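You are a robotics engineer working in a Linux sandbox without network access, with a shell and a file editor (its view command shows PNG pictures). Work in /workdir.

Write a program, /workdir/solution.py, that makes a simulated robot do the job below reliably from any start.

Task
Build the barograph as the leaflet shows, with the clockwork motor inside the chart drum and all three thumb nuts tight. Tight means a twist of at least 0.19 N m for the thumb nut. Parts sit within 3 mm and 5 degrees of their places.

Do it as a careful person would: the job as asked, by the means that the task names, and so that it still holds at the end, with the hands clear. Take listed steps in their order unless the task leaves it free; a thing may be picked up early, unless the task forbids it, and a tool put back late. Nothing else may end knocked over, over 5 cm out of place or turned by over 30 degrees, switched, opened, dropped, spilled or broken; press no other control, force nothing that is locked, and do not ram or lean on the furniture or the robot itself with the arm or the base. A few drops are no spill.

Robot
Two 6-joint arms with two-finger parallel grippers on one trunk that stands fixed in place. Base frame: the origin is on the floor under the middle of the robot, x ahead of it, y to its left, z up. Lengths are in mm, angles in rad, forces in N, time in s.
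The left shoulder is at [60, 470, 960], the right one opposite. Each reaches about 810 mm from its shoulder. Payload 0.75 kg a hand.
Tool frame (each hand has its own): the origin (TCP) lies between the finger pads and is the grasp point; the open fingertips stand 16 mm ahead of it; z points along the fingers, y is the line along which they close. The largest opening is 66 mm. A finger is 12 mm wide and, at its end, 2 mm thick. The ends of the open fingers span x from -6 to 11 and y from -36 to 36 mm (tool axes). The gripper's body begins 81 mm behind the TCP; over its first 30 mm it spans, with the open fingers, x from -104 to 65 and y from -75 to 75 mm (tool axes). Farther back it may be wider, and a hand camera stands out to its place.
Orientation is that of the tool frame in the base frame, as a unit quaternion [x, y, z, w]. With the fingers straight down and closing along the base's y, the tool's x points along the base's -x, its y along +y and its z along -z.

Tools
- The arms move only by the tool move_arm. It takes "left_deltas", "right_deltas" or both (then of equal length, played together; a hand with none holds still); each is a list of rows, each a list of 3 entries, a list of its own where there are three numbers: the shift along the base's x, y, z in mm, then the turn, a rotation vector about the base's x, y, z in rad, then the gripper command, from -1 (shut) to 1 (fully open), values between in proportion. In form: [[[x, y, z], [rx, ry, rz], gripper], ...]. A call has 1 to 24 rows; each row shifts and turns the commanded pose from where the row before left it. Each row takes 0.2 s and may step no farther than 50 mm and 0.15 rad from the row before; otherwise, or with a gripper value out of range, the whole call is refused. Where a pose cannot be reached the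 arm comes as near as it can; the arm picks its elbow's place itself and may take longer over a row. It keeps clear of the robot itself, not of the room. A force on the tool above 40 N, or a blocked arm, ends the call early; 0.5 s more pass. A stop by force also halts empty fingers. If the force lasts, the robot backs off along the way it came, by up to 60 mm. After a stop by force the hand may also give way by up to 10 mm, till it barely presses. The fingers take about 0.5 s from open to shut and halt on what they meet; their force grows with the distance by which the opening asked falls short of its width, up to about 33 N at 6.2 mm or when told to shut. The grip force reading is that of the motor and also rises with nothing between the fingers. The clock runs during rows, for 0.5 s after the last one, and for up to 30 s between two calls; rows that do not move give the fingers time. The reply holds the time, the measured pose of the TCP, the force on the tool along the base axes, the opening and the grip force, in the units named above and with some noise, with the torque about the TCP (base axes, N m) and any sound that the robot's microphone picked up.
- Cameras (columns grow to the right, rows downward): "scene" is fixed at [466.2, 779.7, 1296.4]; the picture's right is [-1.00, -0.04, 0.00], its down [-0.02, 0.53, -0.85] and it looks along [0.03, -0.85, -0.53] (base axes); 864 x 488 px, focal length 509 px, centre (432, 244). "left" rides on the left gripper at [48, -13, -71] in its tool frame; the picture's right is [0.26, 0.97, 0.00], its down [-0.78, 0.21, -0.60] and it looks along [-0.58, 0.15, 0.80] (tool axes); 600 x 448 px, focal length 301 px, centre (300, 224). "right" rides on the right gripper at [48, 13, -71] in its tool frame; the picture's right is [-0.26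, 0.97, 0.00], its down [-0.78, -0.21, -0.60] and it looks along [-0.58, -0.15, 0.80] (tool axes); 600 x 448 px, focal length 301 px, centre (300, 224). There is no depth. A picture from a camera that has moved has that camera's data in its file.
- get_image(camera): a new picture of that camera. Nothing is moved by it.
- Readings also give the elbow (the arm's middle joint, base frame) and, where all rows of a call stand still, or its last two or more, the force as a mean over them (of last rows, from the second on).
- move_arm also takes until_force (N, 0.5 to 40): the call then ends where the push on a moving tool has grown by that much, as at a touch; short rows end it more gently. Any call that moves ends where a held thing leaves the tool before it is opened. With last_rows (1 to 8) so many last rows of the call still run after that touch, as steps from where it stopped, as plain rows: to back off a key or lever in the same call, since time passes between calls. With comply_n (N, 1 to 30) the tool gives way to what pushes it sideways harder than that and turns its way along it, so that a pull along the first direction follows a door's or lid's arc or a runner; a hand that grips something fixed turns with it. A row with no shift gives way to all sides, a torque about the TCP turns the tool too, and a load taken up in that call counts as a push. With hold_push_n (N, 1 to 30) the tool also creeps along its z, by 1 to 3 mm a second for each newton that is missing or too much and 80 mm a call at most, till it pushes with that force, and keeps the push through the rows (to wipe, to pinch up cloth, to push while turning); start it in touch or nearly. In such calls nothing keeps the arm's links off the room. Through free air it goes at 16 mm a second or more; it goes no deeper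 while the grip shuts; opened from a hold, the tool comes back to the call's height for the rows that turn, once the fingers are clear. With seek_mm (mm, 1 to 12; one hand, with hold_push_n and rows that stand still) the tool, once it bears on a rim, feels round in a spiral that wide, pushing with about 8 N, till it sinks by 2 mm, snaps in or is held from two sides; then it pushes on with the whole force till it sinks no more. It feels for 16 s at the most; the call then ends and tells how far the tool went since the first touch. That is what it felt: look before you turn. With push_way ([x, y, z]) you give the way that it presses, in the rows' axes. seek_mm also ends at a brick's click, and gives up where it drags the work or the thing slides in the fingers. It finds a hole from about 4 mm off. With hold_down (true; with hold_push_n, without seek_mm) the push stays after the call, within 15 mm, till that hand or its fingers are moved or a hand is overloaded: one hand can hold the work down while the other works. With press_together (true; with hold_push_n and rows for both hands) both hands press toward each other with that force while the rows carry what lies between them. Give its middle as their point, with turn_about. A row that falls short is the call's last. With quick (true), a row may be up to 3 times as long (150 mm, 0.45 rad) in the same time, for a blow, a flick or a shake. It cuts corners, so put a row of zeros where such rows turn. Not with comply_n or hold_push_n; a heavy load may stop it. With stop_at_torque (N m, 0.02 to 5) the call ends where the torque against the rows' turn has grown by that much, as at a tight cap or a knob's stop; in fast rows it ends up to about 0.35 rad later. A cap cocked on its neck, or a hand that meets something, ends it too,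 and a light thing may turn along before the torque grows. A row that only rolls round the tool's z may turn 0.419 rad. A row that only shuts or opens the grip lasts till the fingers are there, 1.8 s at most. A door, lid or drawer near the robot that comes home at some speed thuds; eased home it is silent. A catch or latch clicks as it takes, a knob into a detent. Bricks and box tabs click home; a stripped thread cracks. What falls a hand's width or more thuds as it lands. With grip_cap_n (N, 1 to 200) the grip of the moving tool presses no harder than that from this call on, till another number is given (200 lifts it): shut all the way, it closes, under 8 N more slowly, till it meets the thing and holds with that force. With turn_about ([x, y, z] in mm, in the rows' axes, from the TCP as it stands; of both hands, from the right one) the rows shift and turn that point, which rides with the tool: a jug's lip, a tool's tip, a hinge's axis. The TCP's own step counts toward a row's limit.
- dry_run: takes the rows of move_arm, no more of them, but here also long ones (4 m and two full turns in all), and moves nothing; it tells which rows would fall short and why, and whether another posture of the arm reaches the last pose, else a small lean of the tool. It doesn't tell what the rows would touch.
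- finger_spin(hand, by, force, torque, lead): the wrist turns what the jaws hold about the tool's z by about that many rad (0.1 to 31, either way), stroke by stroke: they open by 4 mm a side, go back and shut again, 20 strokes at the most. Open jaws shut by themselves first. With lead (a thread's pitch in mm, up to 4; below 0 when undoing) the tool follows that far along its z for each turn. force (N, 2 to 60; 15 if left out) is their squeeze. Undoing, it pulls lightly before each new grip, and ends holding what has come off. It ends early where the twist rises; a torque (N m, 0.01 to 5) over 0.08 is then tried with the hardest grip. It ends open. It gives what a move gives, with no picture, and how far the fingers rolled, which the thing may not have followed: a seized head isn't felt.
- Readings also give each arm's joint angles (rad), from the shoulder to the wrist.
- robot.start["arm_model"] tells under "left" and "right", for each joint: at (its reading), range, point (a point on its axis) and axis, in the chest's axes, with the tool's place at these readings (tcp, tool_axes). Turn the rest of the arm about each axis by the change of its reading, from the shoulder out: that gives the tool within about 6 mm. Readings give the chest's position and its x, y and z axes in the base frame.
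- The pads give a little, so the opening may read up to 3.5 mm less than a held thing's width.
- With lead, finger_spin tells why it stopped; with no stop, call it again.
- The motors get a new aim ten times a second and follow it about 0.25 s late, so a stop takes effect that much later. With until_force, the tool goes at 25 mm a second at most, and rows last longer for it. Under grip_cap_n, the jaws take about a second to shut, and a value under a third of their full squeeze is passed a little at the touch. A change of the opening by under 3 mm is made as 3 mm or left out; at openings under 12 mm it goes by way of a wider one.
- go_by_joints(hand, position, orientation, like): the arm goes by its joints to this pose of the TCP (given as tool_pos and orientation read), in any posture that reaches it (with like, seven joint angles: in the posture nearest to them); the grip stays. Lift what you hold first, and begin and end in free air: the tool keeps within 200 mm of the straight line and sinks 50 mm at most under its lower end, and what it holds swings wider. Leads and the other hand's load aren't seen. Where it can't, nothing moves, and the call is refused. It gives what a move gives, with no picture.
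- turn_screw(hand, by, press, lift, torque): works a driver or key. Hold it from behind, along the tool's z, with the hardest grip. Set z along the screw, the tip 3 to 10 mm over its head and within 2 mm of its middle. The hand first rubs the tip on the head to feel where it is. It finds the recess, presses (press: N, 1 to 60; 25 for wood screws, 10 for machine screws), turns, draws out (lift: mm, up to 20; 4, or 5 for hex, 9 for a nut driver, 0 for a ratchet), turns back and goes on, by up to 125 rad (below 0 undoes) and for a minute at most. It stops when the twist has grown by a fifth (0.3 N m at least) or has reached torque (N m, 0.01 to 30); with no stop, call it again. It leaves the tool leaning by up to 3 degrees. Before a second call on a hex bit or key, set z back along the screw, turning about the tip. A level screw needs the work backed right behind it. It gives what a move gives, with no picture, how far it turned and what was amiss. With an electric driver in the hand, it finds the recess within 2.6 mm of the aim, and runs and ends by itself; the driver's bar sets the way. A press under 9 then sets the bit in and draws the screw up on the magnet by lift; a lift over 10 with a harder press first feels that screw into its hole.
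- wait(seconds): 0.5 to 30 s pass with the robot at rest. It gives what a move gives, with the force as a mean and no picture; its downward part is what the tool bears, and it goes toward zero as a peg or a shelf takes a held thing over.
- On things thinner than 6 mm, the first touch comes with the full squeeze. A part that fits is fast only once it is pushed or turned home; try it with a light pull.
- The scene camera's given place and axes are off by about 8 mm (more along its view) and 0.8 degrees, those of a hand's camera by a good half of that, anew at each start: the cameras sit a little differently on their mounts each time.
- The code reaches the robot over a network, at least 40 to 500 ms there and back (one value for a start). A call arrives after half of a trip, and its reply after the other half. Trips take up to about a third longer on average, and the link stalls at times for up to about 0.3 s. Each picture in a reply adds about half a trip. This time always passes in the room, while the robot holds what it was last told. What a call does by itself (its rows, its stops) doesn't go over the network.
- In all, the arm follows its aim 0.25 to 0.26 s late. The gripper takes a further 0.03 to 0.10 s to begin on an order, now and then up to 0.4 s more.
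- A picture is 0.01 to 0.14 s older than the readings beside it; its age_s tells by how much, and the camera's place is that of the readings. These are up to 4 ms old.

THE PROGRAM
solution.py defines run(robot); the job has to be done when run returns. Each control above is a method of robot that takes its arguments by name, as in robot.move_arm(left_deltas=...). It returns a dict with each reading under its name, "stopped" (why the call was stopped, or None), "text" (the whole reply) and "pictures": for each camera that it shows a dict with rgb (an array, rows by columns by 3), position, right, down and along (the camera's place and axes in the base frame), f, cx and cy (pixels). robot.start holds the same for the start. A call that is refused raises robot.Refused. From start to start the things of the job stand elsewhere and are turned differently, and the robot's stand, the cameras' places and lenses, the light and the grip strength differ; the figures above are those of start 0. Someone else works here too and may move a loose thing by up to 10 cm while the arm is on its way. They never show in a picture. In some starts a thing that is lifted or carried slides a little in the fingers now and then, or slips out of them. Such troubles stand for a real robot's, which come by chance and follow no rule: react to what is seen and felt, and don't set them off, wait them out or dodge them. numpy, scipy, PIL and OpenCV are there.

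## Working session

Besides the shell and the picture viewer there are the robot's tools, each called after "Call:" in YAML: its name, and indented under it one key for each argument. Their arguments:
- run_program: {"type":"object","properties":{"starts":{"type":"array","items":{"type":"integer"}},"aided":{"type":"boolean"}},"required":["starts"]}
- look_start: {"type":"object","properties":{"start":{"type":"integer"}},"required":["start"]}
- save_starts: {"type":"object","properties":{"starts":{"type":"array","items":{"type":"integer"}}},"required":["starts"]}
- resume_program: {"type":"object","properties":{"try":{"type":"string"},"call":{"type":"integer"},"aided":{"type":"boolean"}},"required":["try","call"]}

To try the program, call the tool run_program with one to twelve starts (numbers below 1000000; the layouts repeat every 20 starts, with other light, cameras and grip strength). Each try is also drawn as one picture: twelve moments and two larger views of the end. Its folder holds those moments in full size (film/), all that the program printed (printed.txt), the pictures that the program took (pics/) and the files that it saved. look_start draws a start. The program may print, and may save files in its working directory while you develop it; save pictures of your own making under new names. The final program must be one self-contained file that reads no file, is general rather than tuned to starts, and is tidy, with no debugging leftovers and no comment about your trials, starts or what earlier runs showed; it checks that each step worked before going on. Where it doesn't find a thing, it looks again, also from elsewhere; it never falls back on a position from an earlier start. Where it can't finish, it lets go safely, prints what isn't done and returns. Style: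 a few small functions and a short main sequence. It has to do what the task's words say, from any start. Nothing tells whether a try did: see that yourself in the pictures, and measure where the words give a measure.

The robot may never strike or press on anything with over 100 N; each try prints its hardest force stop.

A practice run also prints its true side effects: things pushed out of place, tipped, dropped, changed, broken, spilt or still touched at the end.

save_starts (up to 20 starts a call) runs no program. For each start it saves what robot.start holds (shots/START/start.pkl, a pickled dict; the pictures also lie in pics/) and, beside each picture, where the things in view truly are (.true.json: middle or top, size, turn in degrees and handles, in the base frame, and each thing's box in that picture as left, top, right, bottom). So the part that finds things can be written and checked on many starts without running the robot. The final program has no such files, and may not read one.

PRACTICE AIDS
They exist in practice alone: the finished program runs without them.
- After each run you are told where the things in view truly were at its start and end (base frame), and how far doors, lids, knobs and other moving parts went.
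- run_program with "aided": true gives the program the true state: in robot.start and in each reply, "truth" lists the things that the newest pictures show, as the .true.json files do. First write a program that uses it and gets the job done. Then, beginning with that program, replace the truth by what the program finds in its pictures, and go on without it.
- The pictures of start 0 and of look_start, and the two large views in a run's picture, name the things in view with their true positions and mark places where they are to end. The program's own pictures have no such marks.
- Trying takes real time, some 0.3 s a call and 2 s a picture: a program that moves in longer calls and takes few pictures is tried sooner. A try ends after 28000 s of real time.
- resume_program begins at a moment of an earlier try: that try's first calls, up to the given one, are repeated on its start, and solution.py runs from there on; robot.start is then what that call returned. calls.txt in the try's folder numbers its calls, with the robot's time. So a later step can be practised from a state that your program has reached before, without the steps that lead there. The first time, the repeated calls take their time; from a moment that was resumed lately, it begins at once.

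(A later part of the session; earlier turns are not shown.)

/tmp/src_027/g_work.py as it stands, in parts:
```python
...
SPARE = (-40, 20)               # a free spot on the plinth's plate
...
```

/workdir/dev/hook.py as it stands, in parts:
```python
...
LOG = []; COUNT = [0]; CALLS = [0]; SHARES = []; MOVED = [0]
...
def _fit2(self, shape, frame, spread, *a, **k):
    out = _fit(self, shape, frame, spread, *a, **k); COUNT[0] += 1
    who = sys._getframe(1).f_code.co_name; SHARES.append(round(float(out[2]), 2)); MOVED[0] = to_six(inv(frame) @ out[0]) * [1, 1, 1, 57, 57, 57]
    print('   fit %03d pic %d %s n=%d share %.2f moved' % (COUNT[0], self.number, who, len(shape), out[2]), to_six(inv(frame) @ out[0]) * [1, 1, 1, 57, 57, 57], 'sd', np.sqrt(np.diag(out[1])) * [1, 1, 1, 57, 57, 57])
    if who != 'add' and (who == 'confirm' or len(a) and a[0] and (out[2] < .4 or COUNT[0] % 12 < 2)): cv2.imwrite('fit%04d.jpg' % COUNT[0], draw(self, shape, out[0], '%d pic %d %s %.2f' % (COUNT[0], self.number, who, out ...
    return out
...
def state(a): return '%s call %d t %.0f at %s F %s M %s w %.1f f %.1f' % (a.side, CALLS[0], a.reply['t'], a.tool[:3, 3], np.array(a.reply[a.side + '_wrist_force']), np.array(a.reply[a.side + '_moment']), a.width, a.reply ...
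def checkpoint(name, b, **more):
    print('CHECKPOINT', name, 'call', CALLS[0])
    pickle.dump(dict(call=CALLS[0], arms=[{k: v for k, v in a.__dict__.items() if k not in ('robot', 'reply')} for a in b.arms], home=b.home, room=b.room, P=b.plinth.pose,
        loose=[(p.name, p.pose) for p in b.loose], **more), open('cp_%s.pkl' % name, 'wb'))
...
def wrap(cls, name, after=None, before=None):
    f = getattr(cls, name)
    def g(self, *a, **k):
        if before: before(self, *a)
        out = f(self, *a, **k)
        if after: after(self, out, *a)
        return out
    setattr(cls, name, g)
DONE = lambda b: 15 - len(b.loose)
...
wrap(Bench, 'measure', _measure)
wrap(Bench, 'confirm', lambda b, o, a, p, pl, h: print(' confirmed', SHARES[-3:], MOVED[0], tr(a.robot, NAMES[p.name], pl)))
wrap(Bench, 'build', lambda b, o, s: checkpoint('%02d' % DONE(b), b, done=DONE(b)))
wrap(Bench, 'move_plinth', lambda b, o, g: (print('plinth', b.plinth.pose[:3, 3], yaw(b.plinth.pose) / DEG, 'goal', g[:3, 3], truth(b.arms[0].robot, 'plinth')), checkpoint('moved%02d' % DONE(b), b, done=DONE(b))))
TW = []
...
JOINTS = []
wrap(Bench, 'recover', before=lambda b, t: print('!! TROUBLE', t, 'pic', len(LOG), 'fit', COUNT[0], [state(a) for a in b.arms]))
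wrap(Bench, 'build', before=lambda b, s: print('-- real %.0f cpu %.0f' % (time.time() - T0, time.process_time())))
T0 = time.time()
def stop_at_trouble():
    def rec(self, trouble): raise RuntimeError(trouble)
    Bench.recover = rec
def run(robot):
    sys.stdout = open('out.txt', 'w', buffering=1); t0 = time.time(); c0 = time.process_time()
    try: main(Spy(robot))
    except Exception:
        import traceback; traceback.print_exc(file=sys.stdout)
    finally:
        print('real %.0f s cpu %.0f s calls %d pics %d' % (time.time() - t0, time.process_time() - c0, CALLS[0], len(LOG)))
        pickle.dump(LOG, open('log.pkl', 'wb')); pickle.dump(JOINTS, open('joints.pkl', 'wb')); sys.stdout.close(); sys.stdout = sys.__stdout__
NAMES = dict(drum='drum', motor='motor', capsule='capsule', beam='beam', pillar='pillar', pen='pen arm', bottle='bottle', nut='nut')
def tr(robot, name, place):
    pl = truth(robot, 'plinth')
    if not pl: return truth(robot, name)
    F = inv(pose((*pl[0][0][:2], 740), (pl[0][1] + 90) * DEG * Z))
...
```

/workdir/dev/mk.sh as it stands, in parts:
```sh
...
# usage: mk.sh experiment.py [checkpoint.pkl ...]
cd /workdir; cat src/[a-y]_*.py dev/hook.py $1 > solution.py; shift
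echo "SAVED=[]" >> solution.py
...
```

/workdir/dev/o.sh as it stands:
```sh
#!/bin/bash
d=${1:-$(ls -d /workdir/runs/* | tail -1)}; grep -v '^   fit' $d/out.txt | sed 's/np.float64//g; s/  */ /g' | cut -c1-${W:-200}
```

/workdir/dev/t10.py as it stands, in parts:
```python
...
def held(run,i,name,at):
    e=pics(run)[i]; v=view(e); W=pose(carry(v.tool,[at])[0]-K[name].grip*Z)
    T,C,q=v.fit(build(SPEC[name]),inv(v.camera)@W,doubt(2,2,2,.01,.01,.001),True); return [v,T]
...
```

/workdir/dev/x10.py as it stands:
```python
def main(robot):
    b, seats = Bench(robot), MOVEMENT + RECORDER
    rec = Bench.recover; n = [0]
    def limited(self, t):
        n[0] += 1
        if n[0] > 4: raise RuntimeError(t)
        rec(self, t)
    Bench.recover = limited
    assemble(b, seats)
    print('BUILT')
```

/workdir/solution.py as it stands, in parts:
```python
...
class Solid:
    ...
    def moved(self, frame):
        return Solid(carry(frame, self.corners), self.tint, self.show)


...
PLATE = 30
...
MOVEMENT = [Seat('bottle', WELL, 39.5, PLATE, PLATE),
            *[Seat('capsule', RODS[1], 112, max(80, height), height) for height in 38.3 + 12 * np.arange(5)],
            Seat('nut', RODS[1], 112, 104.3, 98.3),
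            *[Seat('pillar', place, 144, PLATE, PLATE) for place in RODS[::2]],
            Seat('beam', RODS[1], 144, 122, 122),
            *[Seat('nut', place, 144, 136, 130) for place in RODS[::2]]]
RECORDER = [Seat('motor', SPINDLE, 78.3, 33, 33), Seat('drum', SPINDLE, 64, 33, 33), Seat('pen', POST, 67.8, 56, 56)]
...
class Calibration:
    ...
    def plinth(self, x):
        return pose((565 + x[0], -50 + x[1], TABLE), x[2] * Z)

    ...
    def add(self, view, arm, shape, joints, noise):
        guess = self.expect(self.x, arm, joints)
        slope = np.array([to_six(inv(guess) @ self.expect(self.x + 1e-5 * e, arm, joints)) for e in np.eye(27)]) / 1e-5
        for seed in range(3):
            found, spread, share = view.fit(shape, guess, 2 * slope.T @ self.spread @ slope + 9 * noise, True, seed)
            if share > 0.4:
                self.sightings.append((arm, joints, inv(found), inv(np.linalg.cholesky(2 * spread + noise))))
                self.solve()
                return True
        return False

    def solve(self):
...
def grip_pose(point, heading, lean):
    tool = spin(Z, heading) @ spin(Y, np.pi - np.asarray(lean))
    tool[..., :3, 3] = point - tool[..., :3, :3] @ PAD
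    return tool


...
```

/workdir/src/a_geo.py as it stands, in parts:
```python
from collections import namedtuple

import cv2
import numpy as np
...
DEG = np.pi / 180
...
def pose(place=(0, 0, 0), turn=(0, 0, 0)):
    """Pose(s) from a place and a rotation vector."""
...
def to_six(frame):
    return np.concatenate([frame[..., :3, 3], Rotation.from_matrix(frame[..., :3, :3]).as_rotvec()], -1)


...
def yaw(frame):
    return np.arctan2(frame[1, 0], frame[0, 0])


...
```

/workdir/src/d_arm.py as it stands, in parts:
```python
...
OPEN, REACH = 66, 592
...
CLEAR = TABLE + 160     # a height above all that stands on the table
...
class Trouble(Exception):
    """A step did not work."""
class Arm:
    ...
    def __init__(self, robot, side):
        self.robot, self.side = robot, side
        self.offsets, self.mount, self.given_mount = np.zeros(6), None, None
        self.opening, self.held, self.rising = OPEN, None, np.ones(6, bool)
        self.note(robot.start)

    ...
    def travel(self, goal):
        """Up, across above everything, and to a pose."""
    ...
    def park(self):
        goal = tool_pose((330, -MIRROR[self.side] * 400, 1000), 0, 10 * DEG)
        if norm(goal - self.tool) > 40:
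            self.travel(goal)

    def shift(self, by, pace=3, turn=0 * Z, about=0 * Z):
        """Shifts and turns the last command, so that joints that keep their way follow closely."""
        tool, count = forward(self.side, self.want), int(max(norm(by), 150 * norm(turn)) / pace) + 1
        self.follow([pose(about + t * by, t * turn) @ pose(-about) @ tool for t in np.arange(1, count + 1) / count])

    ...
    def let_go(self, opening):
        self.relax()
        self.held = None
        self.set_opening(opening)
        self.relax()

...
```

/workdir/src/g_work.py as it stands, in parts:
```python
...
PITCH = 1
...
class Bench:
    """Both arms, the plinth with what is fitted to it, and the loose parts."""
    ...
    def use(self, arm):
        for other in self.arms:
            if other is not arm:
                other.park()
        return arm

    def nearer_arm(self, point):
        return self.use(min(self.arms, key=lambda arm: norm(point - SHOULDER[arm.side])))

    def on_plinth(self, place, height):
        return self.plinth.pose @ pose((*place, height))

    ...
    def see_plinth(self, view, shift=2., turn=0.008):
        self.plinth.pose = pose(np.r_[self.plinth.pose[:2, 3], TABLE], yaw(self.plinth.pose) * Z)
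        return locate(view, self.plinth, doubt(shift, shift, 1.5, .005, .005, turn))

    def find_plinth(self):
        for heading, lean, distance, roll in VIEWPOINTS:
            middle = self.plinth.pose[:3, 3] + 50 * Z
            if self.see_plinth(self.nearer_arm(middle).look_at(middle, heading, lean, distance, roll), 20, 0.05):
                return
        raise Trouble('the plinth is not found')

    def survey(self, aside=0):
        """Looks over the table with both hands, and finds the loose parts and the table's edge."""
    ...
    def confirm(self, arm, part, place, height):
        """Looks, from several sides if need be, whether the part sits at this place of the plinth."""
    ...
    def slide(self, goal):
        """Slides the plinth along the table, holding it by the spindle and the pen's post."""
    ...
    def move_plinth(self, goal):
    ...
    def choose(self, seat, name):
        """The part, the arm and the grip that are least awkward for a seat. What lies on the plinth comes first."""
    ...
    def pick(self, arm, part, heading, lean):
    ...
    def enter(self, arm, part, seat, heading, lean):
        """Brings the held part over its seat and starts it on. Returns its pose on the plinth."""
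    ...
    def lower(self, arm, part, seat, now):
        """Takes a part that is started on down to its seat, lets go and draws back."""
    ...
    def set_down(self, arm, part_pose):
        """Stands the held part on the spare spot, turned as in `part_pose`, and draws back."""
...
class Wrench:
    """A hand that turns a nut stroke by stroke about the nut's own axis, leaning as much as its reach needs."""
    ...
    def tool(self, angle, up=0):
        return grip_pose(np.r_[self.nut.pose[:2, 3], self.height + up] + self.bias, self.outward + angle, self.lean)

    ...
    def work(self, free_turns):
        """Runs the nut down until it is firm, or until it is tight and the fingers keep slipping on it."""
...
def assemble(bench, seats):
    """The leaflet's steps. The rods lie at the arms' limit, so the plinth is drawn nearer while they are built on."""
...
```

```bash
cd /workdir; cat src/g_work.py
```

```text
# ---------------------------------------------------------------- the work

SURVEY = [(-150, 200, 30, 5), (-20, 335, 0, 10), (60, 335, 35, 15), (60, 335, -30, 15), (130, 335, 0, 25),
          (0, 100, 50, 20)]     # ahead of and beside the plinth, heading, lean
SWING = 45 * DEG
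PITCH = 1
TIGHT, FIRM, NUT_DRAG = 0.19, 0.27, 0.03    # N m: asked for, aimed at, taken by a nut that runs freely


class Bench:
    """Both arms, the plinth with what is fitted to it, and the loose parts."""

    def __init__(self, robot):
        self.arms = [Arm(robot, side) for side in SHOULDER]
        self.plinth, self.loose = Part('plinth', PLINTH), kit()
        self.home = self.room = None

    def use(self, arm):
        for other in self.arms:
            if other is not arm:
                other.park()
        return arm

    def nearer_arm(self, point):
        return self.use(min(self.arms, key=lambda arm: norm(point - SHOULDER[arm.side])))

    def on_plinth(self, place, height):
        return self.plinth.pose @ pose((*place, height))

    def obstacles(self, but=None):
        return surface([t for t in [self.plinth] + self.loose if t is not but and t.pose is not None])

    # ------------------------------------------------------------ looking

    def see_plinth(self, view, shift=2., turn=0.008):
        self.plinth.pose = pose(np.r_[self.plinth.pose[:2, 3], TABLE], yaw(self.plinth.pose) * Z)
        return locate(view, self.plinth, doubt(shift, shift, 1.5, .005, .005, turn))

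    def find_plinth(self):
        for heading, lean, distance, roll in VIEWPOINTS:
            middle = self.plinth.pose[:3, 3] + 50 * Z
            if self.see_plinth(self.nearer_arm(middle).look_at(middle, heading, lean, distance, roll), 20, 0.05):
                return
        raise Trouble('the plinth is not found')

    def survey(self, aside=0):
        """Looks over the table with both hands, and finds the loose parts and the table's edge."""
        views = []
        for arm in self.arms:
            for ahead, beside, heading, lean in SURVEY:
                target = self.home[:3, 3] + (ahead, -MIRROR[arm.side] * (beside + aside), 10)
                views.append(self.use(arm).look_at(target, heading + aside / 4, lean, 380))
                views[-1].cover(self.plinth.shape[2:], inv(views[-1].camera) @ self.plinth.pose, 2)
        cells = self.home[:3, 3] + [(x, y, 0) for x in np.arange(-4, 5) * CELL for y in np.arange(-12, 13) * CELL]
        on_plate = (abs(carry(inv(self.plinth.pose), cells)[:, :2]) < (70, 150)).all(1)
        find_parts(views, self.loose, [cell + z * Z for cell, up in zip(cells, on_plate) for z in ((PLATE,) if up else (4, 14))])
        if self.room is None:
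            self.room = room_in_front(views, self.home)

    def measure(self, arm, part):
        """Finds the held part and the plinth in one picture. Returns the part's pose on the plinth."""
        view = arm.look()
        part.pose = view.tool @ arm.held
        firm, slid = play(arm.held, 1, .4, 1, .012, .02, .012), play(arm.held, 4, .4, 4, .012, .15, .012)
        if arm.width < part.width - 6 or not locate(view, part, firm, slid):
            raise Trouble(f'the {part.name} is not seen in the hand')
        held = inv(view.tool) @ part.pose
        if norm(to_six(inv(arm.held) @ held) * [1, 1, 1, 50, 50, 50]) > 2.5:
            arm.held = held
        view.cover(part.shape, inv(view.camera) @ part.pose, 3)
        if not self.see_plinth(view):
            raise Trouble('the plinth is not where it was')
        return inv(self.plinth.pose) @ part.pose

    def confirm(self, arm, part, place, height):
        """Looks, from several sides if need be, whether the part sits at this place of the plinth."""
        seat = pose((*place, height))
        hiding = [Solid(carry(inv(seat), s.corners), show='') for s in self.plinth.shape]
        for heading, lean in ((45, 15), (10, 20), (80, 25)):
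            view = arm.look_at((self.plinth.pose @ seat)[:3, 3] + part.height / 2 * Z, heading, lean, 230)
            if self.see_plinth(view):
                guess = inv(view.camera) @ self.plinth.pose @ seat
                found, _, share = view.fit(part.shape + hiding, guess, doubt(.7, .7, 1.5, .01, .01, .02 * part.long), True)
                off = to_six(inv(guess) @ found)
                if share > FOUND and norm(off[:3]) < 2.5 and norm(off[3:]) < 4 * DEG:
                    return
        raise Trouble(f'the {part.name} is not seen in its place')

    # ------------------------------------------------------------ moving the plinth

    def slide(self, goal):
        """Slides the plinth along the table, holding it by the spindle and the pen's post."""
        middle = self.plinth.pose[:3, 3]
        by, turn = (goal[:3, 3] - middle) * [1, 1, 0], (yaw(goal) - yaw(self.plinth.pose)) * Z
        for arm, place, height, width in zip(self.arms, (SPINDLE, POST), (50, 44), (8, 16.5)):
            point, obstacles = self.on_plinth(place, height)[:3, 3], self.obstacles()
            headings = MIRROR[arm.side] * np.array([80, 85, 90]) * DEG
            costs = grip_costs(arm.side, point, [60 * Z, by, by + 60 * Z], 40,
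                               obstacles[norm((obstacles - point)[:, :2], axis=1) > 12], headings)
            lean, heading = np.unravel_index(costs.argmin(), costs.shape)
            arm.opening = 40
            arm.travel(grip_pose(point + 55 * Z, headings[heading], LEANS[lean]))
            self.see_plinth(arm.look())
            for up in (25, 8, 0):
                arm.shift(self.on_plinth(place, height + up)[:3, 3] - carry(arm.tool, [PAD])[0], 6)
            arm.grip(width)
        steps = np.r_[np.arange(1, 21), 20, 20][:, None] / 20
        motion = pose(middle + steps * by, steps * turn) @ pose(-middle)
        drive({arm: arm.rows(backward(arm.side, motion @ arm.tool)) for arm in self.arms})
        self.plinth.pose = motion[-1] @ self.plinth.pose
        for arm in self.arms:
            arm.let_go(40)
        for arm in self.arms:
            arm.shift(55 * Z, 10)
            arm.park()

    def move_plinth(self, goal):
        for _ in range(4):
            off = to_six(inv(goal) @ self.plinth.pose)
            if norm(off[:2]) < 18 and abs(off[5]) < 8 * DEG:
                return
            try:
                self.slide(goal)
            except Trouble as trouble:
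                self.recover(trouble)
            self.find_plinth()
        raise Trouble('the plinth does not slide')

    # ------------------------------------------------------------ fitting one part

    def choose(self, seat, name):
        """The part, the arm and the grip that are least awkward for a seat. What lies on the plinth comes first."""
        parts = [part for part in self.loose if part.name == name and part.pose is not None]
        parts = [part for part in parts if part.pose[2, 3] > TABLE + 24] or parts
        best = min((plan(arm, part, seat, self.plinth.pose, self.obstacles(part)) for part in parts for arm in self.arms),
                   key=lambda choice: choice.cost, default=None)
        if best is None or best.cost > 60:
            raise Trouble(f'no {name} is found within reach')
        return best

    def pick(self, arm, part, heading, lean):
        def goal(up):
            return grip_point(part, part.pose, lean) + up * Z

        top, expected = part.height - part.grip, part.pose
        arm.opening = OPEN
        arm.travel(grip_pose(goal(top + 35), heading, lean))
        for up, sigma in ((top + 18, 4), (8, 2)):
            seen = locate(arm.look(), part, doubt(sigma, sigma, sigma / 2, .005, .005, .01 * sigma * part.long))
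            if not seen or norm((part.pose - expected)[:3, 3]) > 15:
                raise Trouble(f'the {part.name} is not where it was')
            part.pose, arm.opening = upright(part.pose), min(OPEN, part.width + 20)
            turn = to_six(grip_pose(0, heading + yaw(part.pose) - yaw(expected), lean) @ inv(arm.tool))[5] * part.long
            arm.shift(goal(up) - carry(arm.tool, [PAD])[0], 6, turn * Z, goal(up))
        for up in (3, 0):
            arm.shift(goal(up) - carry(arm.tool, [PAD])[0])
        held = inv(arm.tool) @ part.pose
        arm.grip(part.width)
        arm.held = pose(-held[1, 3] * Y) @ held
        arm.shift(12 * Z)
        arm.shift(24 * Z, 5)

    def steer(self, arm, part, now, point, angle, pace):
        """Moves the held part from its pose `now` on the plinth to stand upright at a point of the plinth."""
        turn, axes = np.cross(now[:3, 2], Z) + (angle - yaw(now)) * part.long * Z, self.plinth.pose[:3, :3]
        arm.creep(axes @ (point - now[:3, 3]), pace, axes @ turn, part.pose[:3, 3],
                  np.array([.25, .25, 1.5, .01, .01, .004 if part.long else .02]))
        return self.measure(arm, part)

    def enter(self, arm, part, seat, heading, lean):
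        """Brings the held part over its seat and starts it on. Returns its pose on the plinth."""
        mouth = np.r_[seat.place, seat.entry + 2]
        outward = (self.on_plinth(seat.place, 0)[:3, 3] - SHOULDER[arm.side]) * [1, 1, 0]
        slant = Z + 0.25 * np.cross(Z, outward) / norm(outward)     # so that the first joint keeps its way
        swing = 0.25 * DEG * (part.name == 'pen')                   # so that the nib clears the drum
        tool = grip_pose(0, heading + 36 * swing, lean)
        tool[:3, 3] = carry(self.plinth.pose, [mouth + 36 * slant])[0] - tool[:3, :3] @ arm.held[:3, 3]
        arm.travel(tool)
        now = self.measure(arm, part)
        for nudge in (0, -1, 1, 0, -1.8, 1.8):
            aim = mouth + nudge * np.array([np.cos(heading), np.sin(heading), 0])
            for up in (24, 15, 8, 3.5, 0, 0, 0):
                if now[2, 3] - mouth[2] > up + 1.5 or (up == 0 and norm((now[:3, 3] - aim)[:2]) > 0.7):
                    now = self.steer(arm, part, now, aim + up * slant, up * swing, 2.5)
            for depth, least in ((3.5, 1), (8, 3.5)):
                arm.shift(min(0, seat.entry - depth - now[2, 3]) * Z, 1.5)
                now = self.measure(arm, part)
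                if now[2, 3] > seat.entry - least or norm(now[:2, 3] - seat.place) > 2.5:
                    break
            else:
                return now
            arm.shift(26 * Z, 4)
            now = self.measure(arm, part)
        raise Trouble(f'the {part.name} does not go on')

    def lower(self, arm, part, seat, now):
        """Takes a part that is started on down to its seat, lets go and draws back."""
        for extra in (1.5, 4):
            if now[2, 3] > seat.release + 2.2:
                arm.shift((seat.release - extra - now[2, 3]) * Z, 4)
                now = self.measure(arm, part)
        arm.let_go(part.width + 10)
        arm.shift((seat.entry + 30 - seat.release) * Z, 12)

    def set_down(self, arm, part_pose):
        """Stands the held part on the spare spot, turned as in `part_pose`, and draws back."""
        spot = pose(self.on_plinth(SPARE.place, PLATE)[:3, 3], yaw(part_pose) * Z)
        arm.travel(pose(15 * Z) @ spot @ inv(arm.held))
        arm.shift((spot - arm.tool @ arm.held)[:3, 3] - Z)
        arm.let_go(arm.width + 14)
        arm.shift(40 * Z, 8)
        return spot

    def hand_over(self, name):
        """Moves a part to the spare spot, from where the other arm can take it."""
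        _, arm, part, lean, pick_heading, heading = self.choose(SPARE, name)
        self.pick(self.use(arm), part, pick_heading, lean)
        part.pose = self.set_down(arm, grip_pose(0, heading, lean) @ arm.held)

    def fit(self, seat):
        """Fetches a part, puts it in its seat and sees that it is there."""
        for attempt in range(6):
            try:
                choice = self.choose(seat, seat.part)
                if seat.part == 'nut' and choice.lean > 30 * DEG:   # a nut seen edge-on can't be placed closely
                    self.hand_over(seat.part)
                    choice = self.choose(seat, seat.part)
                _, arm, part, lean, pick_heading, seat_heading = choice
                self.pick(self.use(arm), part, pick_heading, lean)
                self.lower(arm, part, seat, self.enter(arm, part, seat, seat_heading, lean))
                self.confirm(arm, part, seat.place, seat.release if part.name == 'nut' else seat.height)
                self.loose.remove(part)
                return part
            except Trouble as trouble:
                self.recover(trouble)
                self.find_plinth()
                self.survey((0, 50, -50)[attempt % 3])
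        raise Trouble(f'the {seat.part} could not be fitted')

    def build(self, seat):
        part = self.fit(seat)
        if part.name == 'nut':
            self.tighten(part, seat)
        self.plinth.shape = self.plinth.shape + [s.moved(pose((*seat.place, seat.height))) for s in part.shape]

    def recover(self, trouble):
        """Sets down whatever a hand still holds, and takes both hands away."""
        print('trouble:', trouble)
        for arm in self.arms:
            if arm.held is not None and arm.width > 8:
                self.set_down(arm, arm.tool @ arm.held)
            elif arm.tool[2, 3] < CLEAR + 15 or arm.opening < 5:
                arm.let_go(max(arm.opening, arm.width + 12))
                arm.shift(40 * Z, 8)
            arm.park()

    # ------------------------------------------------------------ tightening a nut

    def tighten(self, nut, seat):
        for free_turns in ((seat.release - seat.height) / PITCH - 0.75, 0, 0):
            try:
                nut.pose = self.on_plinth(seat.place, seat.height + 3)
                arm = self.nearer_arm(nut.pose[:3, 3])
                Wrench(arm, nut, seat.height).work(free_turns)
                self.find_plinth()
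                return self.confirm(self.use(arm), nut, seat.place, seat.height)
            except Trouble as trouble:
                self.recover(trouble)
                self.find_plinth()
        raise Trouble('a thumb nut is not tight')


class Wrench:
    """A hand that turns a nut stroke by stroke about the nut's own axis, leaning as much as its reach needs."""

    def __init__(self, arm, nut, seat_height):
        self.arm, self.nut, self.angle, self.bias, self.running = arm, nut, 0, np.zeros(3), [0.07]
        self.outward = np.arctan2(*(nut.pose[:3, 3] - SHOULDER[arm.side])[1::-1])
        stretch = norm(wrist(arm.side, grip_pose(nut.pose[:3, 3] + 20 * Z, self.outward + SWING, LEANS)), axis=1)
        self.lean = LEANS[np.argmax(stretch < REACH + 3)]
        self.height = TABLE + seat_height + tip_depth(self.lean) + 3

    def tool(self, angle, up=0):
        return grip_pose(np.r_[self.nut.pose[:2, 3], self.height + up] + self.bias, self.outward + angle, self.lean)

    def error(self):
        return carry(self.arm.tool, [PAD])[0] - np.r_[self.nut.pose[:2, 3], self.height]

    def see_nut(self):
        if not locate(self.arm.look(), self.nut, doubt(1.5, 1.5, 1.5, .003, .003, 0)):
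            raise Trouble('the nut is not seen between the fingers')
        self.nut.pose = upright(self.nut.pose)

    def turn_to(self, angle):
        """Swings the hand round the nut. Returns the clockwise twist as read."""
        angles, self.angle = np.linspace(self.angle, angle, int(abs(angle - self.angle) / 0.13) + 2)[1:], angle
        self.arm.follow([self.tool(a) for a in angles], rest=0)
        return self.arm.reply[self.arm.side + '_moment'][2]

    def approach(self):
        self.arm.opening = self.nut.width + 10
        self.arm.travel(self.tool(0, 26))
        for up in (14, 6, 1):
            self.see_nut()
            self.arm.shift(up * Z - self.error(), 4)
        self.bias = (forward(self.arm.side, self.arm.want) - self.arm.tool)[:3, 3]

    def stroke(self, step, look):
        """Grips, turns in steps that shorten once the twist grows, and lets go.
        Returns the highest twist beyond that of the freely running nut and the joints."""
        self.turn_to(SWING)
        if look:
            self.see_nut()
        self.bias -= 0.5 * (self.error() - self.error().clip(-1, 1))
        self.arm.grip(self.nut.width)
        peak = 0
        while self.angle > -SWING and peak < FIRM:
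            twist = self.turn_to(max(self.angle - (step if peak < 0.09 else 0.06), -SWING))
            peak = max(peak, twist - np.median(self.running))
            self.running += [twist] * int(peak < 0.09)
        (self.arm.set_opening if peak < 0.09 else self.arm.let_go)(self.nut.width + 10)
        return peak

    def work(self, free_turns):
        """Runs the nut down until it is firm, or until it is tight and the fingers keep slipping on it."""
        self.approach()
        peaks = []
        for count in range(40):
            peaks.append(self.stroke(2 * SWING if count * SWING / np.pi < free_turns else 0.2, count % 3 == 0))
            if peaks[-1] >= FIRM or sum(peak > TIGHT - NUT_DRAG for peak in peaks) == 3:
                return self.arm.shift(30 * Z, 8)
        raise Trouble('the nut does not get tight')


def assemble(bench, seats):
    """The leaflet's steps. The rods lie at the arms' limit, so the plinth is drawn nearer while they are built on."""
    for arm in bench.arms:
        arm.relax()
        arm.park()
    bench.home = bench.plinth.pose = calibrate(bench.arms)
    bench.survey()
    bench.move_plinth(pose(-min(125, bench.room - 20) * X) @ bench.home)
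    while seats:
        if seats[0] is RECORDER[0]:
            bench.move_plinth(bench.home)
        bench.build(seats[0])
        seats.pop(0)
    for arm in bench.arms:
        arm.park()
```

```bash
cd /workdir; free -m; nproc; ls runs | tail -8; du -sh runs; df -h /workdir | tail -1; W=220 dev/o.sh runs/027_start12 | grep -v '^ m \|^ stroke' | head -120
```

```text
               total        used        free      shared  buff/cache   available
Mem:            3984         331        3534          13         341        3653
Swap:              0           0           0
2
025_start0
026_start0
027_start1
027_start12
027_start2
027_start4
027_start5
027_start7
1.3G	runs
/dev/vda        252G  4.0G   78G   5% /
cal left 7 [586.22 -59.66 -0.01] [0.3 3.9 0.5 3.1 0.5 3.5 2.5 1.7 2.5 2.1]
cal right 7 [592.89 -52.22 -0. ] [0.6 3.9 0.7 3.4 0.5 3.2 3.7 2. 2.7 2.9 0.4 2.4 0.4 1.6 0.4 2.1 1.7 0.6 1.1 2. ]
survey room 152 call 85
 drum (array([651.1, 320. , 748.5]), (0.0), array([ 1., -2.]))
 motor (array([651.4, 209.7, 749.4]), (0.0), array([ 1., -2.]))
 beam (array([ 519.6, -369. , 755.3]), (3.9), array([-1., -2.]))
 bottle (array([ 459.2, -443.2, 748. ]), (0.0), array([-2., -1.]))
 pillar (array([ 655.2, -293.7, 748.1]), (0.0), array([ 0., -2.]))
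 pillar (array([ 659. , -354. , 748.3]), (0.0), array([-1., -2.]))
 nut (array([ 454. , -368.3, 748.8]), (0.0), array([-1., -1.]))
 nut (array([ 449.6, -308.1, 748.1]), (0.0), array([-1., -1.]))
 nut (array([471.3, 352.8, 748. ]), (0.0), array([ 1., -2.]))
 capsule (array([471.6, 278.6, 748.8]), (0.0), array([ 2., -3.]))
 capsule (array([471.8, 208.9, 747.3]), (0.0), array([ 2., -3.]))
 capsule (array([546.4, 279.2, 748.4]), (0.0), array([ 1., -3.]))
 capsule (array([545.7, 349.2, 748.8]), (0.0), array([ 1., -3.]))
 capsule (array([546.6, 209.2, 748.4]), (0.0), array([ 2., -3.]))
 pen (array([ 591.7, -464.3, 755.8]), (4.1), array([ 3., -87.]))
CHECKPOINT survey85 call 85
plinth [470.73 -50.33 739.43] -0.49361808380357464 goal [467.89 -52.22 740. ] [([470.0, -49.0, 812.0], -90.0, 0)]
CHECKPOINT moved00 call 115
-- real 1120 cpu 277
== bottle (45, -128) right cost 3.9 lean 12 h -25 95 call 115
 picked right call 126 t 343 at [ 459.54 -443.61 815.78] F [ 0. 0. -6.4] M [ 0.03 -0.23 0.09] w 22.6 f 31.5 held [ 7.85 0. 31.54] from [ 458.29 -442.67 749.61]
 confirmed [0.61, 0.61, 0.59] [ 0.02 -0.31 -0.36 0.15 0.12 -0. ] ('[-1. -1. 53.] yaw 35.0 tilt 0;', ([470.0, -49.0, 812.0], -90.0))
CHECKPOINT 01 call 163
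-- real 1308 cpu 322
== capsule (20, -25) left cost 9.0 lean 42 h -80 -75 call 163
 picked left call 175 t 482 at [575. 348.5 803.46] F [11.8 -0.3 -6.5] M [ 0.01 -0.08 0.09] w 49.9 f 31.2 held [ 9.79 0. 16.49] from [576.65 345.89 750.03]
 confirmed [0.56, 0.56, 0.61] [-0.43 0.46 0.58 -0.24 -0.16 0. ] ('[-1. 0. 44.] yaw -87.0 tilt 0;', ([470.0, -49.0, 812.0], -90.0))
CHECKPOINT 02 call 201
-- real 1480 cpu 362
== capsule (20, -25) left cost 9.5 lean 42 h -75 -75 call 201
 picked left call 212 t 584 at [469.74 280.87 801.22] F [ 8. -1.9 -7. ] M [ 0.08 -0.06 0.17] w 49.1 f 31.1 held [12.06 0. 17.02] from [472.4 279.65 748.82]
 confirmed [0.56, 0.56, 0.54] [-0.25 0.41 0.53 -0.17 -0.21 0. ] ('[-1. 0. 56.] yaw -90.0 tilt 0; [-1. 0. 44.] yaw -87.0 tilt 0;', ([470.0, -49.0, 812.0], -90.0))
CHECKPOINT 03 call 238
-- real 1642 cpu 402
== capsule (20, -25) left cost 9.0 lean 42 h -75 -75 call 238
 picked left call 249 t 687 at [543.53 283.5 802.58] F [ 8.9 -2. -5.7] M [ 0.06 -0.13 0.17] w 49.1 f 31.1 held [10.58 0. 16.34] from [547.07 279.83 749.27]
 confirmed [0.56, 0.56, 0.58] [-0.46 0.28 0.6 -0.26 -0.22 -0. ] ('[-1. 0. 56.] yaw -90.0 tilt 0; [-1. 0. 68.] yaw -90.0 tilt 0; [-1. 0. 44.] yaw -87.0 tilt 0;', ([470.0, -49.0, 812.0], -90.0))
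CHECKPOINT 04 call 275
-- real 1808 cpu 438
== capsule (20, -25) left cost 8.9 lean 42 h 20 -75 call 275
 picked left call 286 t 785 at [541.71 208.76 803.41] F [ 6.8 -6.6 -5. ] M [-0.15 -0.06 -0.18] w 49.9 f 30.7 held [10.3 0. 17.08] from [546.69 210.07 748.29]
 confirmed [0.57, 0.57, 0.55] [-0.32 0.36 0.63 -0.19 -0.19 0. ] ('[-1. 0. 56.] yaw -90.0 tilt 0; [-1. 0. 80.] yaw 179.0 tilt 0; [-1. 0. 68.] yaw -90.0 tilt 0; [-1. 0. 44.] yaw -87.0 tilt 0;', ([470.0, -49.0, 812.0], -90.
CHECKPOINT 05 call 316
-- real 2019 cpu 481
== capsule (20, -25) left cost 18.8 lean 40 h 20 -70 call 316
 picked left call 327 t 897 at [469.52 209.56 802.91] F [ 5.8 -6.1 -4.6] M [-0.13 0.02 -0.17] w 49.9 f 30.6 held [10.53 0. 17.25] from [471.66 209.96 747.81]
 confirmed [0.54, 0.54, 0.58] [-0.16 0.44 0.52 -0.21 -0.12 -0. ] ('[-1. 0. 92.] yaw -179.0 tilt 0; [-1. 0. 56.] yaw -90.0 tilt 0; [-1. 0. 80.] yaw 179.0 tilt 0; [-1. 0. 68.] yaw -90.0 tilt 0; [-1. 0. 44.] yaw -87.0 tilt 
CHECKPOINT 06 call 355
-- real 2204 cpu 519
== nut (20, -25) right cost 1.1 lean 7 h 15 40 call 355
 picked right call 367 t 1004 at [ 454.25 -369.54 802.56] F [-2.2 -0.7 -6.6] M [ 0.04 -0.26 0.01] w 24.6 f 31.1 held [ 5.08 0. 20.02] from [ 453.89 -368.75 748.88]
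 confirmed [0.55, 0.55, 0.62] [ 0.04 -0.03 -0.24 -0.03 0.07 -0. ] ('[ 0. 0. 111.] yaw -62.0 tilt 0;', ([470.0, -49.0, 812.0], -90.0))
!! TROUBLE the nut is not seen in its place pic 134 fit 385 ['left call 571 t 983 at [ 330.32 400.27 1000.1 ] F [ 7.3 -2.6 1.3] M [-0.01 -0.24 0. ] w 65.9 f 0.1', 'right call 571 t 1438 at [ 457.52 -171.95 940.2 ] F [-9.
trouble: the nut is not seen in its place
 confirmed [0.59, 0.59, 0.6] [-0.02 0.07 -0.36 -0.05 -0.03 0. ] ('[ 0.2 0.3 105. ] yaw -87.0 tilt 0;', ([453.0, -63.0, 812.0], -97.0))
CHECKPOINT 07 call 615
-- real 3458 cpu 589
== pillar (20, 33) right cost 3.6 lean 20 h 10 45 call 615
 picked right call 626 t 1542 at [ 656.28 -355.41 862.26] F [-2.6 -0.7 -7.4] M [ 0.12 -0.23 -0.04] w 17.2 f 31.1 held [27.65 0. 77.95] from [ 658.43 -354.65 747.97]
 confirmed [0.57, 0.57, 0.59] [ 0.33 0.16 -0.77 0.22 -0.29 0. ] ('[-0.8 -0.4 76. ] yaw -53.0 tilt 0;', ([453.0, -63.0, 812.0], -97.0))
CHECKPOINT 08 call 651
-- real 3621 cpu 622
== pillar (20, -83) right cost 3.4 lean 15 h 15 40 call 651
 picked right call 662 t 1639 at [ 652.84 -295.2 861.41] F [-2.9 -1.7 -8.9] M [ 0.07 -0.29 -0.02] w 16.4 f 31.2 held [21.99 0. 79.94] from [ 654.52 -294.81 747.33]
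 confirmed [0.52, 0.52, 0.59] [ 0.33 0.49 0.19 0.07 -0.02 0. ] ('[ 0.3 -0.1 76. ] yaw -73.0 tilt 0;', ([453.0, -63.0, 812.0], -97.0))
CHECKPOINT 09 call 689
-- real 3824 cpu 658
== beam (20, -25) right cost 2.7 lean 2 h 94 83 call 689
 picked right call 700 t 1741 at [ 518.19 -364.73 802.19] F [-1.8 -0.6 -6.8] M [ 0.02 -0.29 0.01] w 21.1 f 31.3 held [ 4.35 0. 13.15] from [ 519.33 -368.93 755.58]
 confirmed [0.46, 0.46, 0.62] [ 0.39 0.14 -0.4 0.11 0.28 -0.11] ('[ 0.2 0.3 126. ] yaw -97.0 tilt 0;', ([453.0, -63.0, 812.0], -97.0))
CHECKPOINT 10 call 724
-- real 3980 cpu 692
== nut (20, 33) right cost 3.2 lean 15 h 60 45 call 724
 picked right call 735 t 1834 at [ 449.68 -310.53 802.83] F [-2.1 -1.4 -6.2] M [ 0.08 -0.26 -0.06] w 25.0 f 30.5 held [ 5.94 0. 18.86] from [ 449.19 -310.26 748.69]
 confirmed [0.56, 0.56, 0.67] [-0.19 0.09 -0.32 -0.07 0.02 0. ] ('[ -0.8 -0.4 143. ] yaw -99.0 tilt 0; [ 0.2 -57.7 105. ] yaw -87.0 tilt 0;', ([453.0, -63.0, 812.0], -97.0))
 confirmed [0.54, 0.54, 0.62] [-0.09 0.08 0.04 -0.06 0.04 0. ] ('[ 0. 0.7 137. ] yaw -114.0 tilt 0; [ 0.2 -57.7 105. ] yaw -87.0 tilt 0;', ([452.0, -64.0, 812.0], -97.0))
CHECKPOINT 11 call 918
-- real 5007 cpu 731
== nut (20, -83) left cost 16.7 lean 50 h -100 -55 call 918
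 picked left call 931 t 2249 at [472.1 357.39 801.59] F [ 8.2 0.5 -6.1] M [ 0.1 -0.13 0.13] w 24.2 f 30.7 held [10.43 0. 15.97] from [471.99 352.91 749.47]
!! TROUBLE the nut is not seen in the hand pic 235 fit 730 ['left call 1003 t 2462 at [ 463.79 -152.39 909.59] F [ 12.3 -19.4 -2.8] M [ 0.21 0.13 -0.01] w 24.2 f 30.5', 'right call 1003 t 2223 at [ 329.45 -399.41 1000.49
trouble: the nut is not seen in the hand
survey room 152 call 1053
 drum (array([651. , 319.9, 749.1]), (0.0), array([ 1., -2.]))
 motor (array([651.6, 209.9, 748.8]), (0.0), array([ 2., -2.]))
 nut (array([414.1, -53. , 770.2]), (0.0), array([ 1., -2.]))
 pen (array([ 591.2, -464.2, 756.4]), (4.1), array([ 3., -86.]))
CHECKPOINT survey1053 call 1053
== nut (20, -83) right cost 3.9 lean 20 h 10 40 call 1053
 picked right call 1064 t 2615 at [414.45 -52.97 823.24] F [-0.3 -2.3 -6.1] M [ 0.22 -0.14 0.11] w 24.6 f 31.3 held [ 7.05 0. 18.62] from [414.22 -52.01 770.08]
 confirmed [0.53, 0.53, 0.65] [ 0.01 -0.06 0.25 -0.02 0.02 0. ] ('[ 0.2 58.3 105. ] yaw -87.0 tilt 0; [ 0.2 0.8 143. ] yaw -10.0 tilt 0;', ([452.0, -64.0, 812.0], -97.0))
 confirmed [0.53, 0.53, 0.59] [-0.01 -0.1 0.31 0.01 0.03 0. ] ('[ 0.2 58.3 105. ] yaw -86.0 tilt 0; [ 0.3 -0.1 137. ] yaw -28.0 tilt 0;', ([452.0, -64.0, 812.0], -97.0))
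CHECKPOINT 12 call 1240
plinth [589.6 -52.64 739.66] -9.211682407344234 goal [592.89 -52.22 740. ] [([588.0, -51.0, 812.0], -99.0, 0)]
CHECKPOINT moved12 call 1270
-- real 6862 cpu 976
== motor (3, 103) left cost 6.3 lean 38 h -5 -35 call 1270
 picked left call 1282 t 3094 at [645.47 211.26 831.53] F [-0.3 0.1 -7.7] M [-0.1 -0.14 -0.12] w 21.4 f 30.8 held [28.26 0. 43.45] from [651.48 210.45 749.63]
 confirmed [0.54, 0.54, 0.66] [-0.55 0.28 0.67 -0.29 -0.52 -0. ] ('[-0.2 0.7 57. ] yaw -102.0 tilt 0;', ([588.0, -51.0, 812.0], -99.0))
CHECKPOINT 13 call 1310
-- real 7077 cpu 1020
== drum (3, 103) left cost 6.5 lean 38 h -35 -40 call 1310
 picked left call 1321 t 3197 at [645.58 324.55 881.85] F [ 0.7 -0.9 -6.7] M [-0.06 -0.21 0.12] w 21.1 f 30.8 held [57.17 0. 81.13] from [649.29 320.54 750.29]
 confirmed [0.43, 0.43, 0.43] [-0.93 0.3 0.07 -0.3 -0.59 -0. ] ('[-1.2 0.6 81. ] yaw -94.0 tilt 0;', ([588.0, -51.0, 812.0], -99.0))
CHECKPOINT 14 call 1348
-- real 7245 cpu 1056
== pen (-45, -105) right cost 7.7 lean 18 h 94 81 call 1348
 picked right call 1360 t 3301 at [ 590.17 -465.92 817.66] F [-4. -0.5 -6.1] M [ 0.01 -0.27 -0.08] w 16.4 f 31.2 held [ 7.89 0. 23.59] from [ 591.08 -465.69 757.89]
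 confirmed [0.57, 0.57, 0.45] [ 0.08 -0.06 -0.22 0.01 0.11 -0.16] ('[ 2.6 85.1 70. ] yaw -99.0 tilt 0;', ([588.0, -51.0, 812.0], -99.0))
CHECKPOINT 15 call 1388
BUILT
real 7463 s cpu 1092 s calls 1389 pics 310
```

```bash
cd /workdir; cat dev/lib.py dev/t.py dev/t12.py
```

```text
import sys,pickle,time,glob
for f in sorted(glob.glob('/workdir/src/[a-y]_*.py')): exec(compile(open(f).read(),f,'exec'))
np.set_printoptions(precision=2,suppress=True,linewidth=200)
def pics(run): return [e for e in pickle.load(open('/workdir/runs/'+run+'/log.pkl','rb')) if e['kind']=='pic']
def cam_of(pic):
    T=np.eye(4); T[:3,:3]=Rotation.from_matrix(np.array([pic['right'],pic['down'],pic['along']]).T).as_matrix(); T[:3,3]=pic['position']; return T
def mont(ims,cols,out='/tmp/m.png'):
    ims=list(ims); h=max(i.shape[0] for i in ims); w=max(i.shape[1] for i in ims)
    ims=[np.pad(i,((0,h-i.shape[0]),(0,w-i.shape[1]),(0,0))) for i in ims]
    while len(ims)%cols: ims.append(ims[0]*0)
    cv2.imwrite(out,np.vstack([np.hstack(ims[i:i+cols]) for i in range(0,len(ims),cols)]))
def draw(v,shape,T,s=1,im=None,crop=None,txt='',flip=True):
    if im is None:
        im=v.rgb[...,::-1].copy(); im[v.free==0]=im[v.free==0]*.7+[40,0,0]
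        im=cv2.resize(im,None,fx=s,fy=s,interpolation=cv2.INTER_CUBIC)
    e=outline(shape,inv(T)[:3,3]); at,n,w=v.project(e,T); off,cl,fr=v.nearest_edges(at,n,e[:,7],2)
    for i,p in enumerate(at):
        if np.abs(p).max()<2000: cv2.circle(im,tuple(np.rint(((p+.5)*s-.5)*8).astype(int).tolist()),7,(255,255,0) if not fr[i] else (0,255,0) if abs(off[i])<.8 and cl[i]>.3 else (0,0,255),-1,cv2.LINE_AA,3)
    if crop:
        c=((at.min(0)+at.max(0))/2*s).clip(0,[600*s,448*s]).astype(int); im=np.pad(im,((crop,crop),(crop,crop),(0,0)))[c[1]:c[1]+2*crop,c[0]:c[0]+2*crop]
    if flip: im=im[::-1,::-1].copy()
    if txt: cv2.putText(im,txt,(4,14),0,.5,(0,255,255))
    return im
MOUNT={'left':pose((48.4,-12.3,-70.9),(-.543,-.419,1.263)),'right':pose((48.2,12.3,-70.7),(-.4476,-.583,1.7585))}
def views(run):
    o=[]
    for e in pickle.load(open('/workdir/runs/'+run+'/log.pkl','rb')):
        if e['kind']!='pic': continue
        o.append(e)
    return o
def view(e,hide=True):
    v=View(dict(rgb=cv2.imdecode(e['png'],1),f=301.,cx=300.,cy=224.)); v.__dict__.update({k:e[k] for k in('camera','tool','read')})
    if hide: v.cover(fingers(e['width'],True),inv(e['mount']),3)
    return v
from lib import *
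# replay the held-part and plinth fits of a run with the present code
run=sys.argv[1]; L=pics(run); K={p.name:p for p in kit()}; seats=MOVEMENT+RECORDER
t0=time.process_time(); n=0
for i,e in enumerate(L):
    if 'part' not in e or not int(sys.argv[2])<=i<int(sys.argv[3]): continue
    v=view(e); p=K[e['part']]
    if 'part' not in L[i-1]: held=inv(e['tool'])@e['part_pose']
    p.pose=v.tool@held
    ok=locate(v,p,play(held,1,.4,1,.012,.02,.012),play(held,4,.4,4,.012,.15,.012)); h=inv(v.tool)@p.pose; d=to_six(inv(held)@h)*[1,1,1,50,50,50]
    if norm(d)>2.5: held=h
    q=v.fit(p.shape,inv(v.camera)@p.pose,doubt(*[.01]*3,*[1e-4]*3))[2]
    print(i,p.name,ok,'%.2f'%q,h[:3,3],p.pose[:2,2]/DEG,'vs old',(p.pose-e['part_pose'])[:3,3],'NEW' if norm(d)>2.5 else ''); n+=1
print((time.process_time()-t0)/n)
from lib import *
import resource
run=sys.argv[1]; L=pics(run); cp=pickle.load(open('runs/%s/cp_survey85.pkl'%run,'rb')); P=cp['home']
V=[view(e) for e in L[14:26]]
for v in V: v.cover(PLINTH[2:],inv(v.camera)@P,2)
cells = P[:3, 3] + [(x, y, 0) for x in np.arange(-4, 5) * CELL for y in np.arange(-12, 13) * CELL]
on_plate = (abs(carry(inv(P), cells)[:, :2]) < (70, 150)).all(1)
K=kit(); t=time.process_time()
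find_parts(V, K, [cell + z * Z for cell, up in zip(cells, on_plate) for z in ((PLATE,) if up else (4, 14))])
print('cpu',time.process_time()-t,'MB',resource.getrusage(0).ru_maxrss/1e3)
for p in K: print(p.name,None if p.pose is None else (p.pose[:3,3],round(yaw(p.pose)/DEG,1)))
t=time.process_time(); print(room_in_front(V,P),time.process_time()-t,'MB',resource.getrusage(0).ru_maxrss/1e3)
```

```bash
cd /workdir; cp -r src /tmp/src_028pre; python3 - <<'EOF'
import re
p='src/g_work.py'; s=open(p).read()
def rep(a,b,n=1):
    global s
    assert s.count(a)==n,(a,s.count(a)); s=s.replace(a,b)
rep("""        self.home = self.room = None

""","""        self.home = self.room = self.brought = None

""")
rep("""        if not self.see_plinth(view):
            raise Trouble('the plinth is not where it was')
""","""        if not (self.see_plinth(view) or self.see_plinth(view, 20, 0.05)):
            raise Trouble('the plinth is not where it was')
""")
rep("""    def confirm(self, arm, part, place, height):
        \"\"\"Looks, from several sides if need be, whether the part sits at this place of the plinth.\"\"\"
        seat = pose((*place, height))
""","""    def sits(self, arm, part, place, height):
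        \"\"\"Looks, from several sides if need be, whether the part sits at this place of the plinth.\"\"\"
        seat = pose((*place, height))
""")
rep("""                    return
        raise Trouble(f'the {part.name} is not seen in its place')
""","""                    return True
        return False
""")
a=s.index("    def move_plinth"); b=s.index("    # ------------------------------------------------------------ fitting one part")
s=s[:a]+'''    def move_plinth(self, goal, _):
        def away():
            off = to_six(inv(goal) @ self.plinth.pose)
            return norm(off[:2]) > 18 or abs(off[5]) > 8 * DEG

        if away():
            self.slide(goal)
            self.find_plinth()
        if away():
            raise Trouble('the plinth has not got to its place')

'''+s[b:]
rep("""        arm.held = pose(-held[1, 3] * Y) @ held
""","""        arm.held, arm.stand = pose(-held[1, 3] * Y) @ held, part.pose if part.long else None
""")
a=s.index("    def set_down"); b=s.index("class Wrench")
s=s[:a]+'''    def set_down(self, arm, heading):
        """Puts a long part back on its stand, any other on the spare spot at this heading, and draws back."""
        spot = pose(self.on_plinth(SPARE.place, PLATE)[:3, 3], heading * Z) if arm.stand is None else arm.stand
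        arm.travel(pose(15 * Z) @ spot @ inv(arm.held))
        for up in (5, -1):
            arm.shift((spot - arm.tool @ arm.held)[:3, 3] + up * Z)
        arm.let_go(arm.width + 14)
        arm.shift(40 * Z, 8)
        return spot

    def hand_over(self, name):
        """Moves a part to the spare spot, from where the other arm can take it."""
        _, arm, part, lean, pick_heading, heading = self.choose(SPARE, name)
        self.pick(self.use(arm), part, pick_heading, lean)
        part.pose = self.set_down(arm, yaw(grip_pose(0, heading, lean) @ arm.held))

    def fit(self, seat, attempt):
        """Fetches a part, puts it in its seat and sees that it is there."""
        height = seat.release if seat.part == 'nut' else seat.height
        if attempt:
            if self.brought and self.sits(self.nearer_arm(self.on_plinth(seat.place, 0)[:3, 3]), self.brought, seat.place, height):
                return
            self.survey((-50, 0, 50)[attempt % 3])
        choice = self.choose(seat, seat.part)
        if seat.part == 'nut' and choice.lean > 30 * DEG:   # a nut seen edge-on can't be placed closely
            self.hand_over(seat.part)
            choice = self.choose(seat, seat.part)
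        _, arm, part, lean, pick_heading, seat_heading = choice
        self.pick(self.use(arm), part, pick_heading, lean)
        self.brought = part
        self.lower(arm, part, seat, self.enter(arm, part, seat, seat_heading, lean))
        if not self.sits(arm, part, seat.place, height):
            raise Trouble(f'the {part.name} is not seen in its place')

    def tighten(self, seat, attempt):
        nut = self.brought
        nut.pose = self.on_plinth(seat.place, seat.height + 3)
        arm = self.nearer_arm(nut.pose[:3, 3])
        Wrench(arm, nut, seat.height).work(0 if attempt else (seat.release - seat.height) / PITCH - 0.75)
        self.find_plinth()
        if not self.sits(self.use(arm), nut, seat.place, seat.height):
            raise Trouble('the nut is not seen in its place')

    def build(self, seat):
        self.retry(7, self.fit, seat)
        if seat.part == 'nut':
            self.retry(3, self.tighten, seat)
        self.plinth.shape = self.plinth.shape + [s.moved(pose((*seat.place, seat.height))) for s in self.brought.shape]
        self.loose.remove(self.brought)
        self.brought = None

    # ------------------------------------------------------------ when something goes wrong

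    def clear_hands(self):
        """Sets down whatever a hand still holds, and takes both hands away."""
        for arm in self.arms:
            if arm.held is not None and arm.width > 8:
                self.set_down(arm, yaw(arm.tool @ arm.held))
            elif arm.tool[2, 3] < CLEAR + 15 or arm.opening < 5:
                arm.let_go(max(arm.opening, arm.width + 12))
                arm.shift(40 * Z, 8)
        for arm in self.arms:
            arm.park()

    def retry(self, tries, step, target):
        """Runs a step until it works; after a failure the hands are cleared and the plinth is looked for."""
        for attempt in range(tries):
            try:
                if attempt:
                    self.clear_hands()
                    self.find_plinth()
                return step(target, attempt)
            except Trouble as trouble:
                print('Trouble:', trouble)
        raise Trouble('a step keeps failing')


'''+s[b:]
rep("""    bench.move_plinth(pose(-min(125, bench.room - 20) * X) @ bench.home)
""","""    bench.retry(4, bench.move_plinth, pose(-min(125, bench.room - 20) * X) @ bench.home)
""")
rep("""            bench.move_plinth(bench.home)
""","""            bench.retry(4, bench.move_plinth, bench.home)
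""")
open(p,'w').write(s)
p='src/d_arm.py'; s=open(p).read()
rep("self.opening, self.held, self.rising = OPEN, None, np.ones(6, bool)","self.opening, self.held, self.stand, self.rising = OPEN, None, None, np.ones(6, bool)")
open(p,'w').write(s)
open('src/z_run.py','w').write('''

def run(robot):
    bench, seats = Bench(robot), MOVEMENT + RECORDER
    try:
        assemble(bench, seats)
        print('The barograph is built.')
    except (Trouble, robot.Refused) as trouble:
        print(f'Stopped: {trouble}. Not done:', ', '.join(seat.part for seat in seats))
        with suppress(Trouble, robot.Refused):
            bench.clear_hands()
''')
p='src/a_geo.py'; s=open(p).read()
rep("from collections import namedtuple\n","from collections import namedtuple\nfrom contextlib import suppress\n")
open(p,'w').write(s)
p='dev/hook.py'; s=open(p).read()
rep("who == 'confirm'","who == 'sits'")
rep("wrap(Bench, 'confirm', lambda b, o, a, p, pl, h: print(' confirmed', SHARES","wrap(Bench, 'sits', lambda b, o, a, p, pl, h: LOG[-1].update(sits=p.name, plinth=b.plinth.pose, done=DONE(b)) or print(' sits', o, SHARES")
rep("lambda b, o, g: (print('plinth'","lambda b, o, g, n: (print('plinth'")
a=s.index("wrap(Bench, 'recover'"); b=s.index("wrap(Bench, 'build', before")
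s=s[:a]+'''TROUBLES = [0, 6]
def watch(name):
    f = getattr(Bench, name)
    def g(b, *a):
        try: return f(b, *a)
        except Trouble as t:
            print('!! TROUBLE', name, t, 'pic', len(LOG), 'fit', COUNT[0], [state(a) for a in b.arms]); TROUBLES[0] += 1
            checkpoint('trouble%d' % CALLS[0], b, done=DONE(b)); dump()
            if TROUBLES[0] > TROUBLES[1]: raise RuntimeError(t)
            raise
    setattr(Bench, name, g)
for name in ('fit', 'tighten', 'move_plinth'): watch(name)
def dump(): pickle.dump(LOG, open('log.pkl', 'wb')); pickle.dump(JOINTS, open('joints.pkl', 'wb'))
'''+s[b:]
rep("""def stop_at_trouble():
    def rec(self, trouble): raise RuntimeError(trouble)
    Bench.recover = rec
""","""def stop_at_trouble(n=0): TROUBLES[1] = n
""")
rep("        pickle.dump(LOG, open('log.pkl', 'wb')); pickle.dump(JOINTS, open('joints.pkl', 'wb')); sys.stdout.close()","        dump(); sys.stdout.close()")
open(p,'w').write(s)
open('dev/x10.py','w').write('''def main(robot):
    stop_at_trouble(4)
    assemble(Bench(robot), MOVEMENT + RECORDER)
    print('BUILT')
''')
EOF
dev/mk.sh dev/x10.py; python3 -m pyflakes solution.py 2>&1 | head; python3 dev/t12.py 027_start12
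```

```text
1224 solution.py
python3.13: No module named pyflakes
cpu 54.334996404 MB 411.748
drum (array([651.13, 319.87, 750.08]), np.float64(0.0))
motor (array([651.67, 209.76, 749.28]), np.float64(0.0))
beam (array([ 519.49, -368.89,  755.39]), np.float64(4.0))
bottle (array([ 459.06, -443.06,  748.94]), np.float64(0.0))
pillar (array([ 659.36, -353.8 ,  748.04]), np.float64(0.0))
pillar (array([ 655.15, -293.79,  748.1 ]), np.float64(0.0))
nut (array([ 453.95, -368.3 ,  748.9 ]), np.float64(0.0))
nut (array([ 449.61, -308.32,  748.64]), np.float64(0.0))
nut (array([471.34, 352.11, 748.99]), np.float64(0.0))
capsule (array([471.37, 279.36, 747.65]), np.float64(0.0))
capsule (array([471.95, 208.89, 747.08]), np.float64(0.0))
capsule (array([546.3 , 279.28, 748.44]), np.float64(0.0))
capsule (array([545.55, 349.11, 749.11]), np.float64(0.0))
capsule (array([546.56, 209.09, 748.67]), np.float64(0.0))
pen (array([ 591.53, -463.53,  755.42]), np.float64(3.7))
152.0 1.7139375069999971 MB 411.748
```

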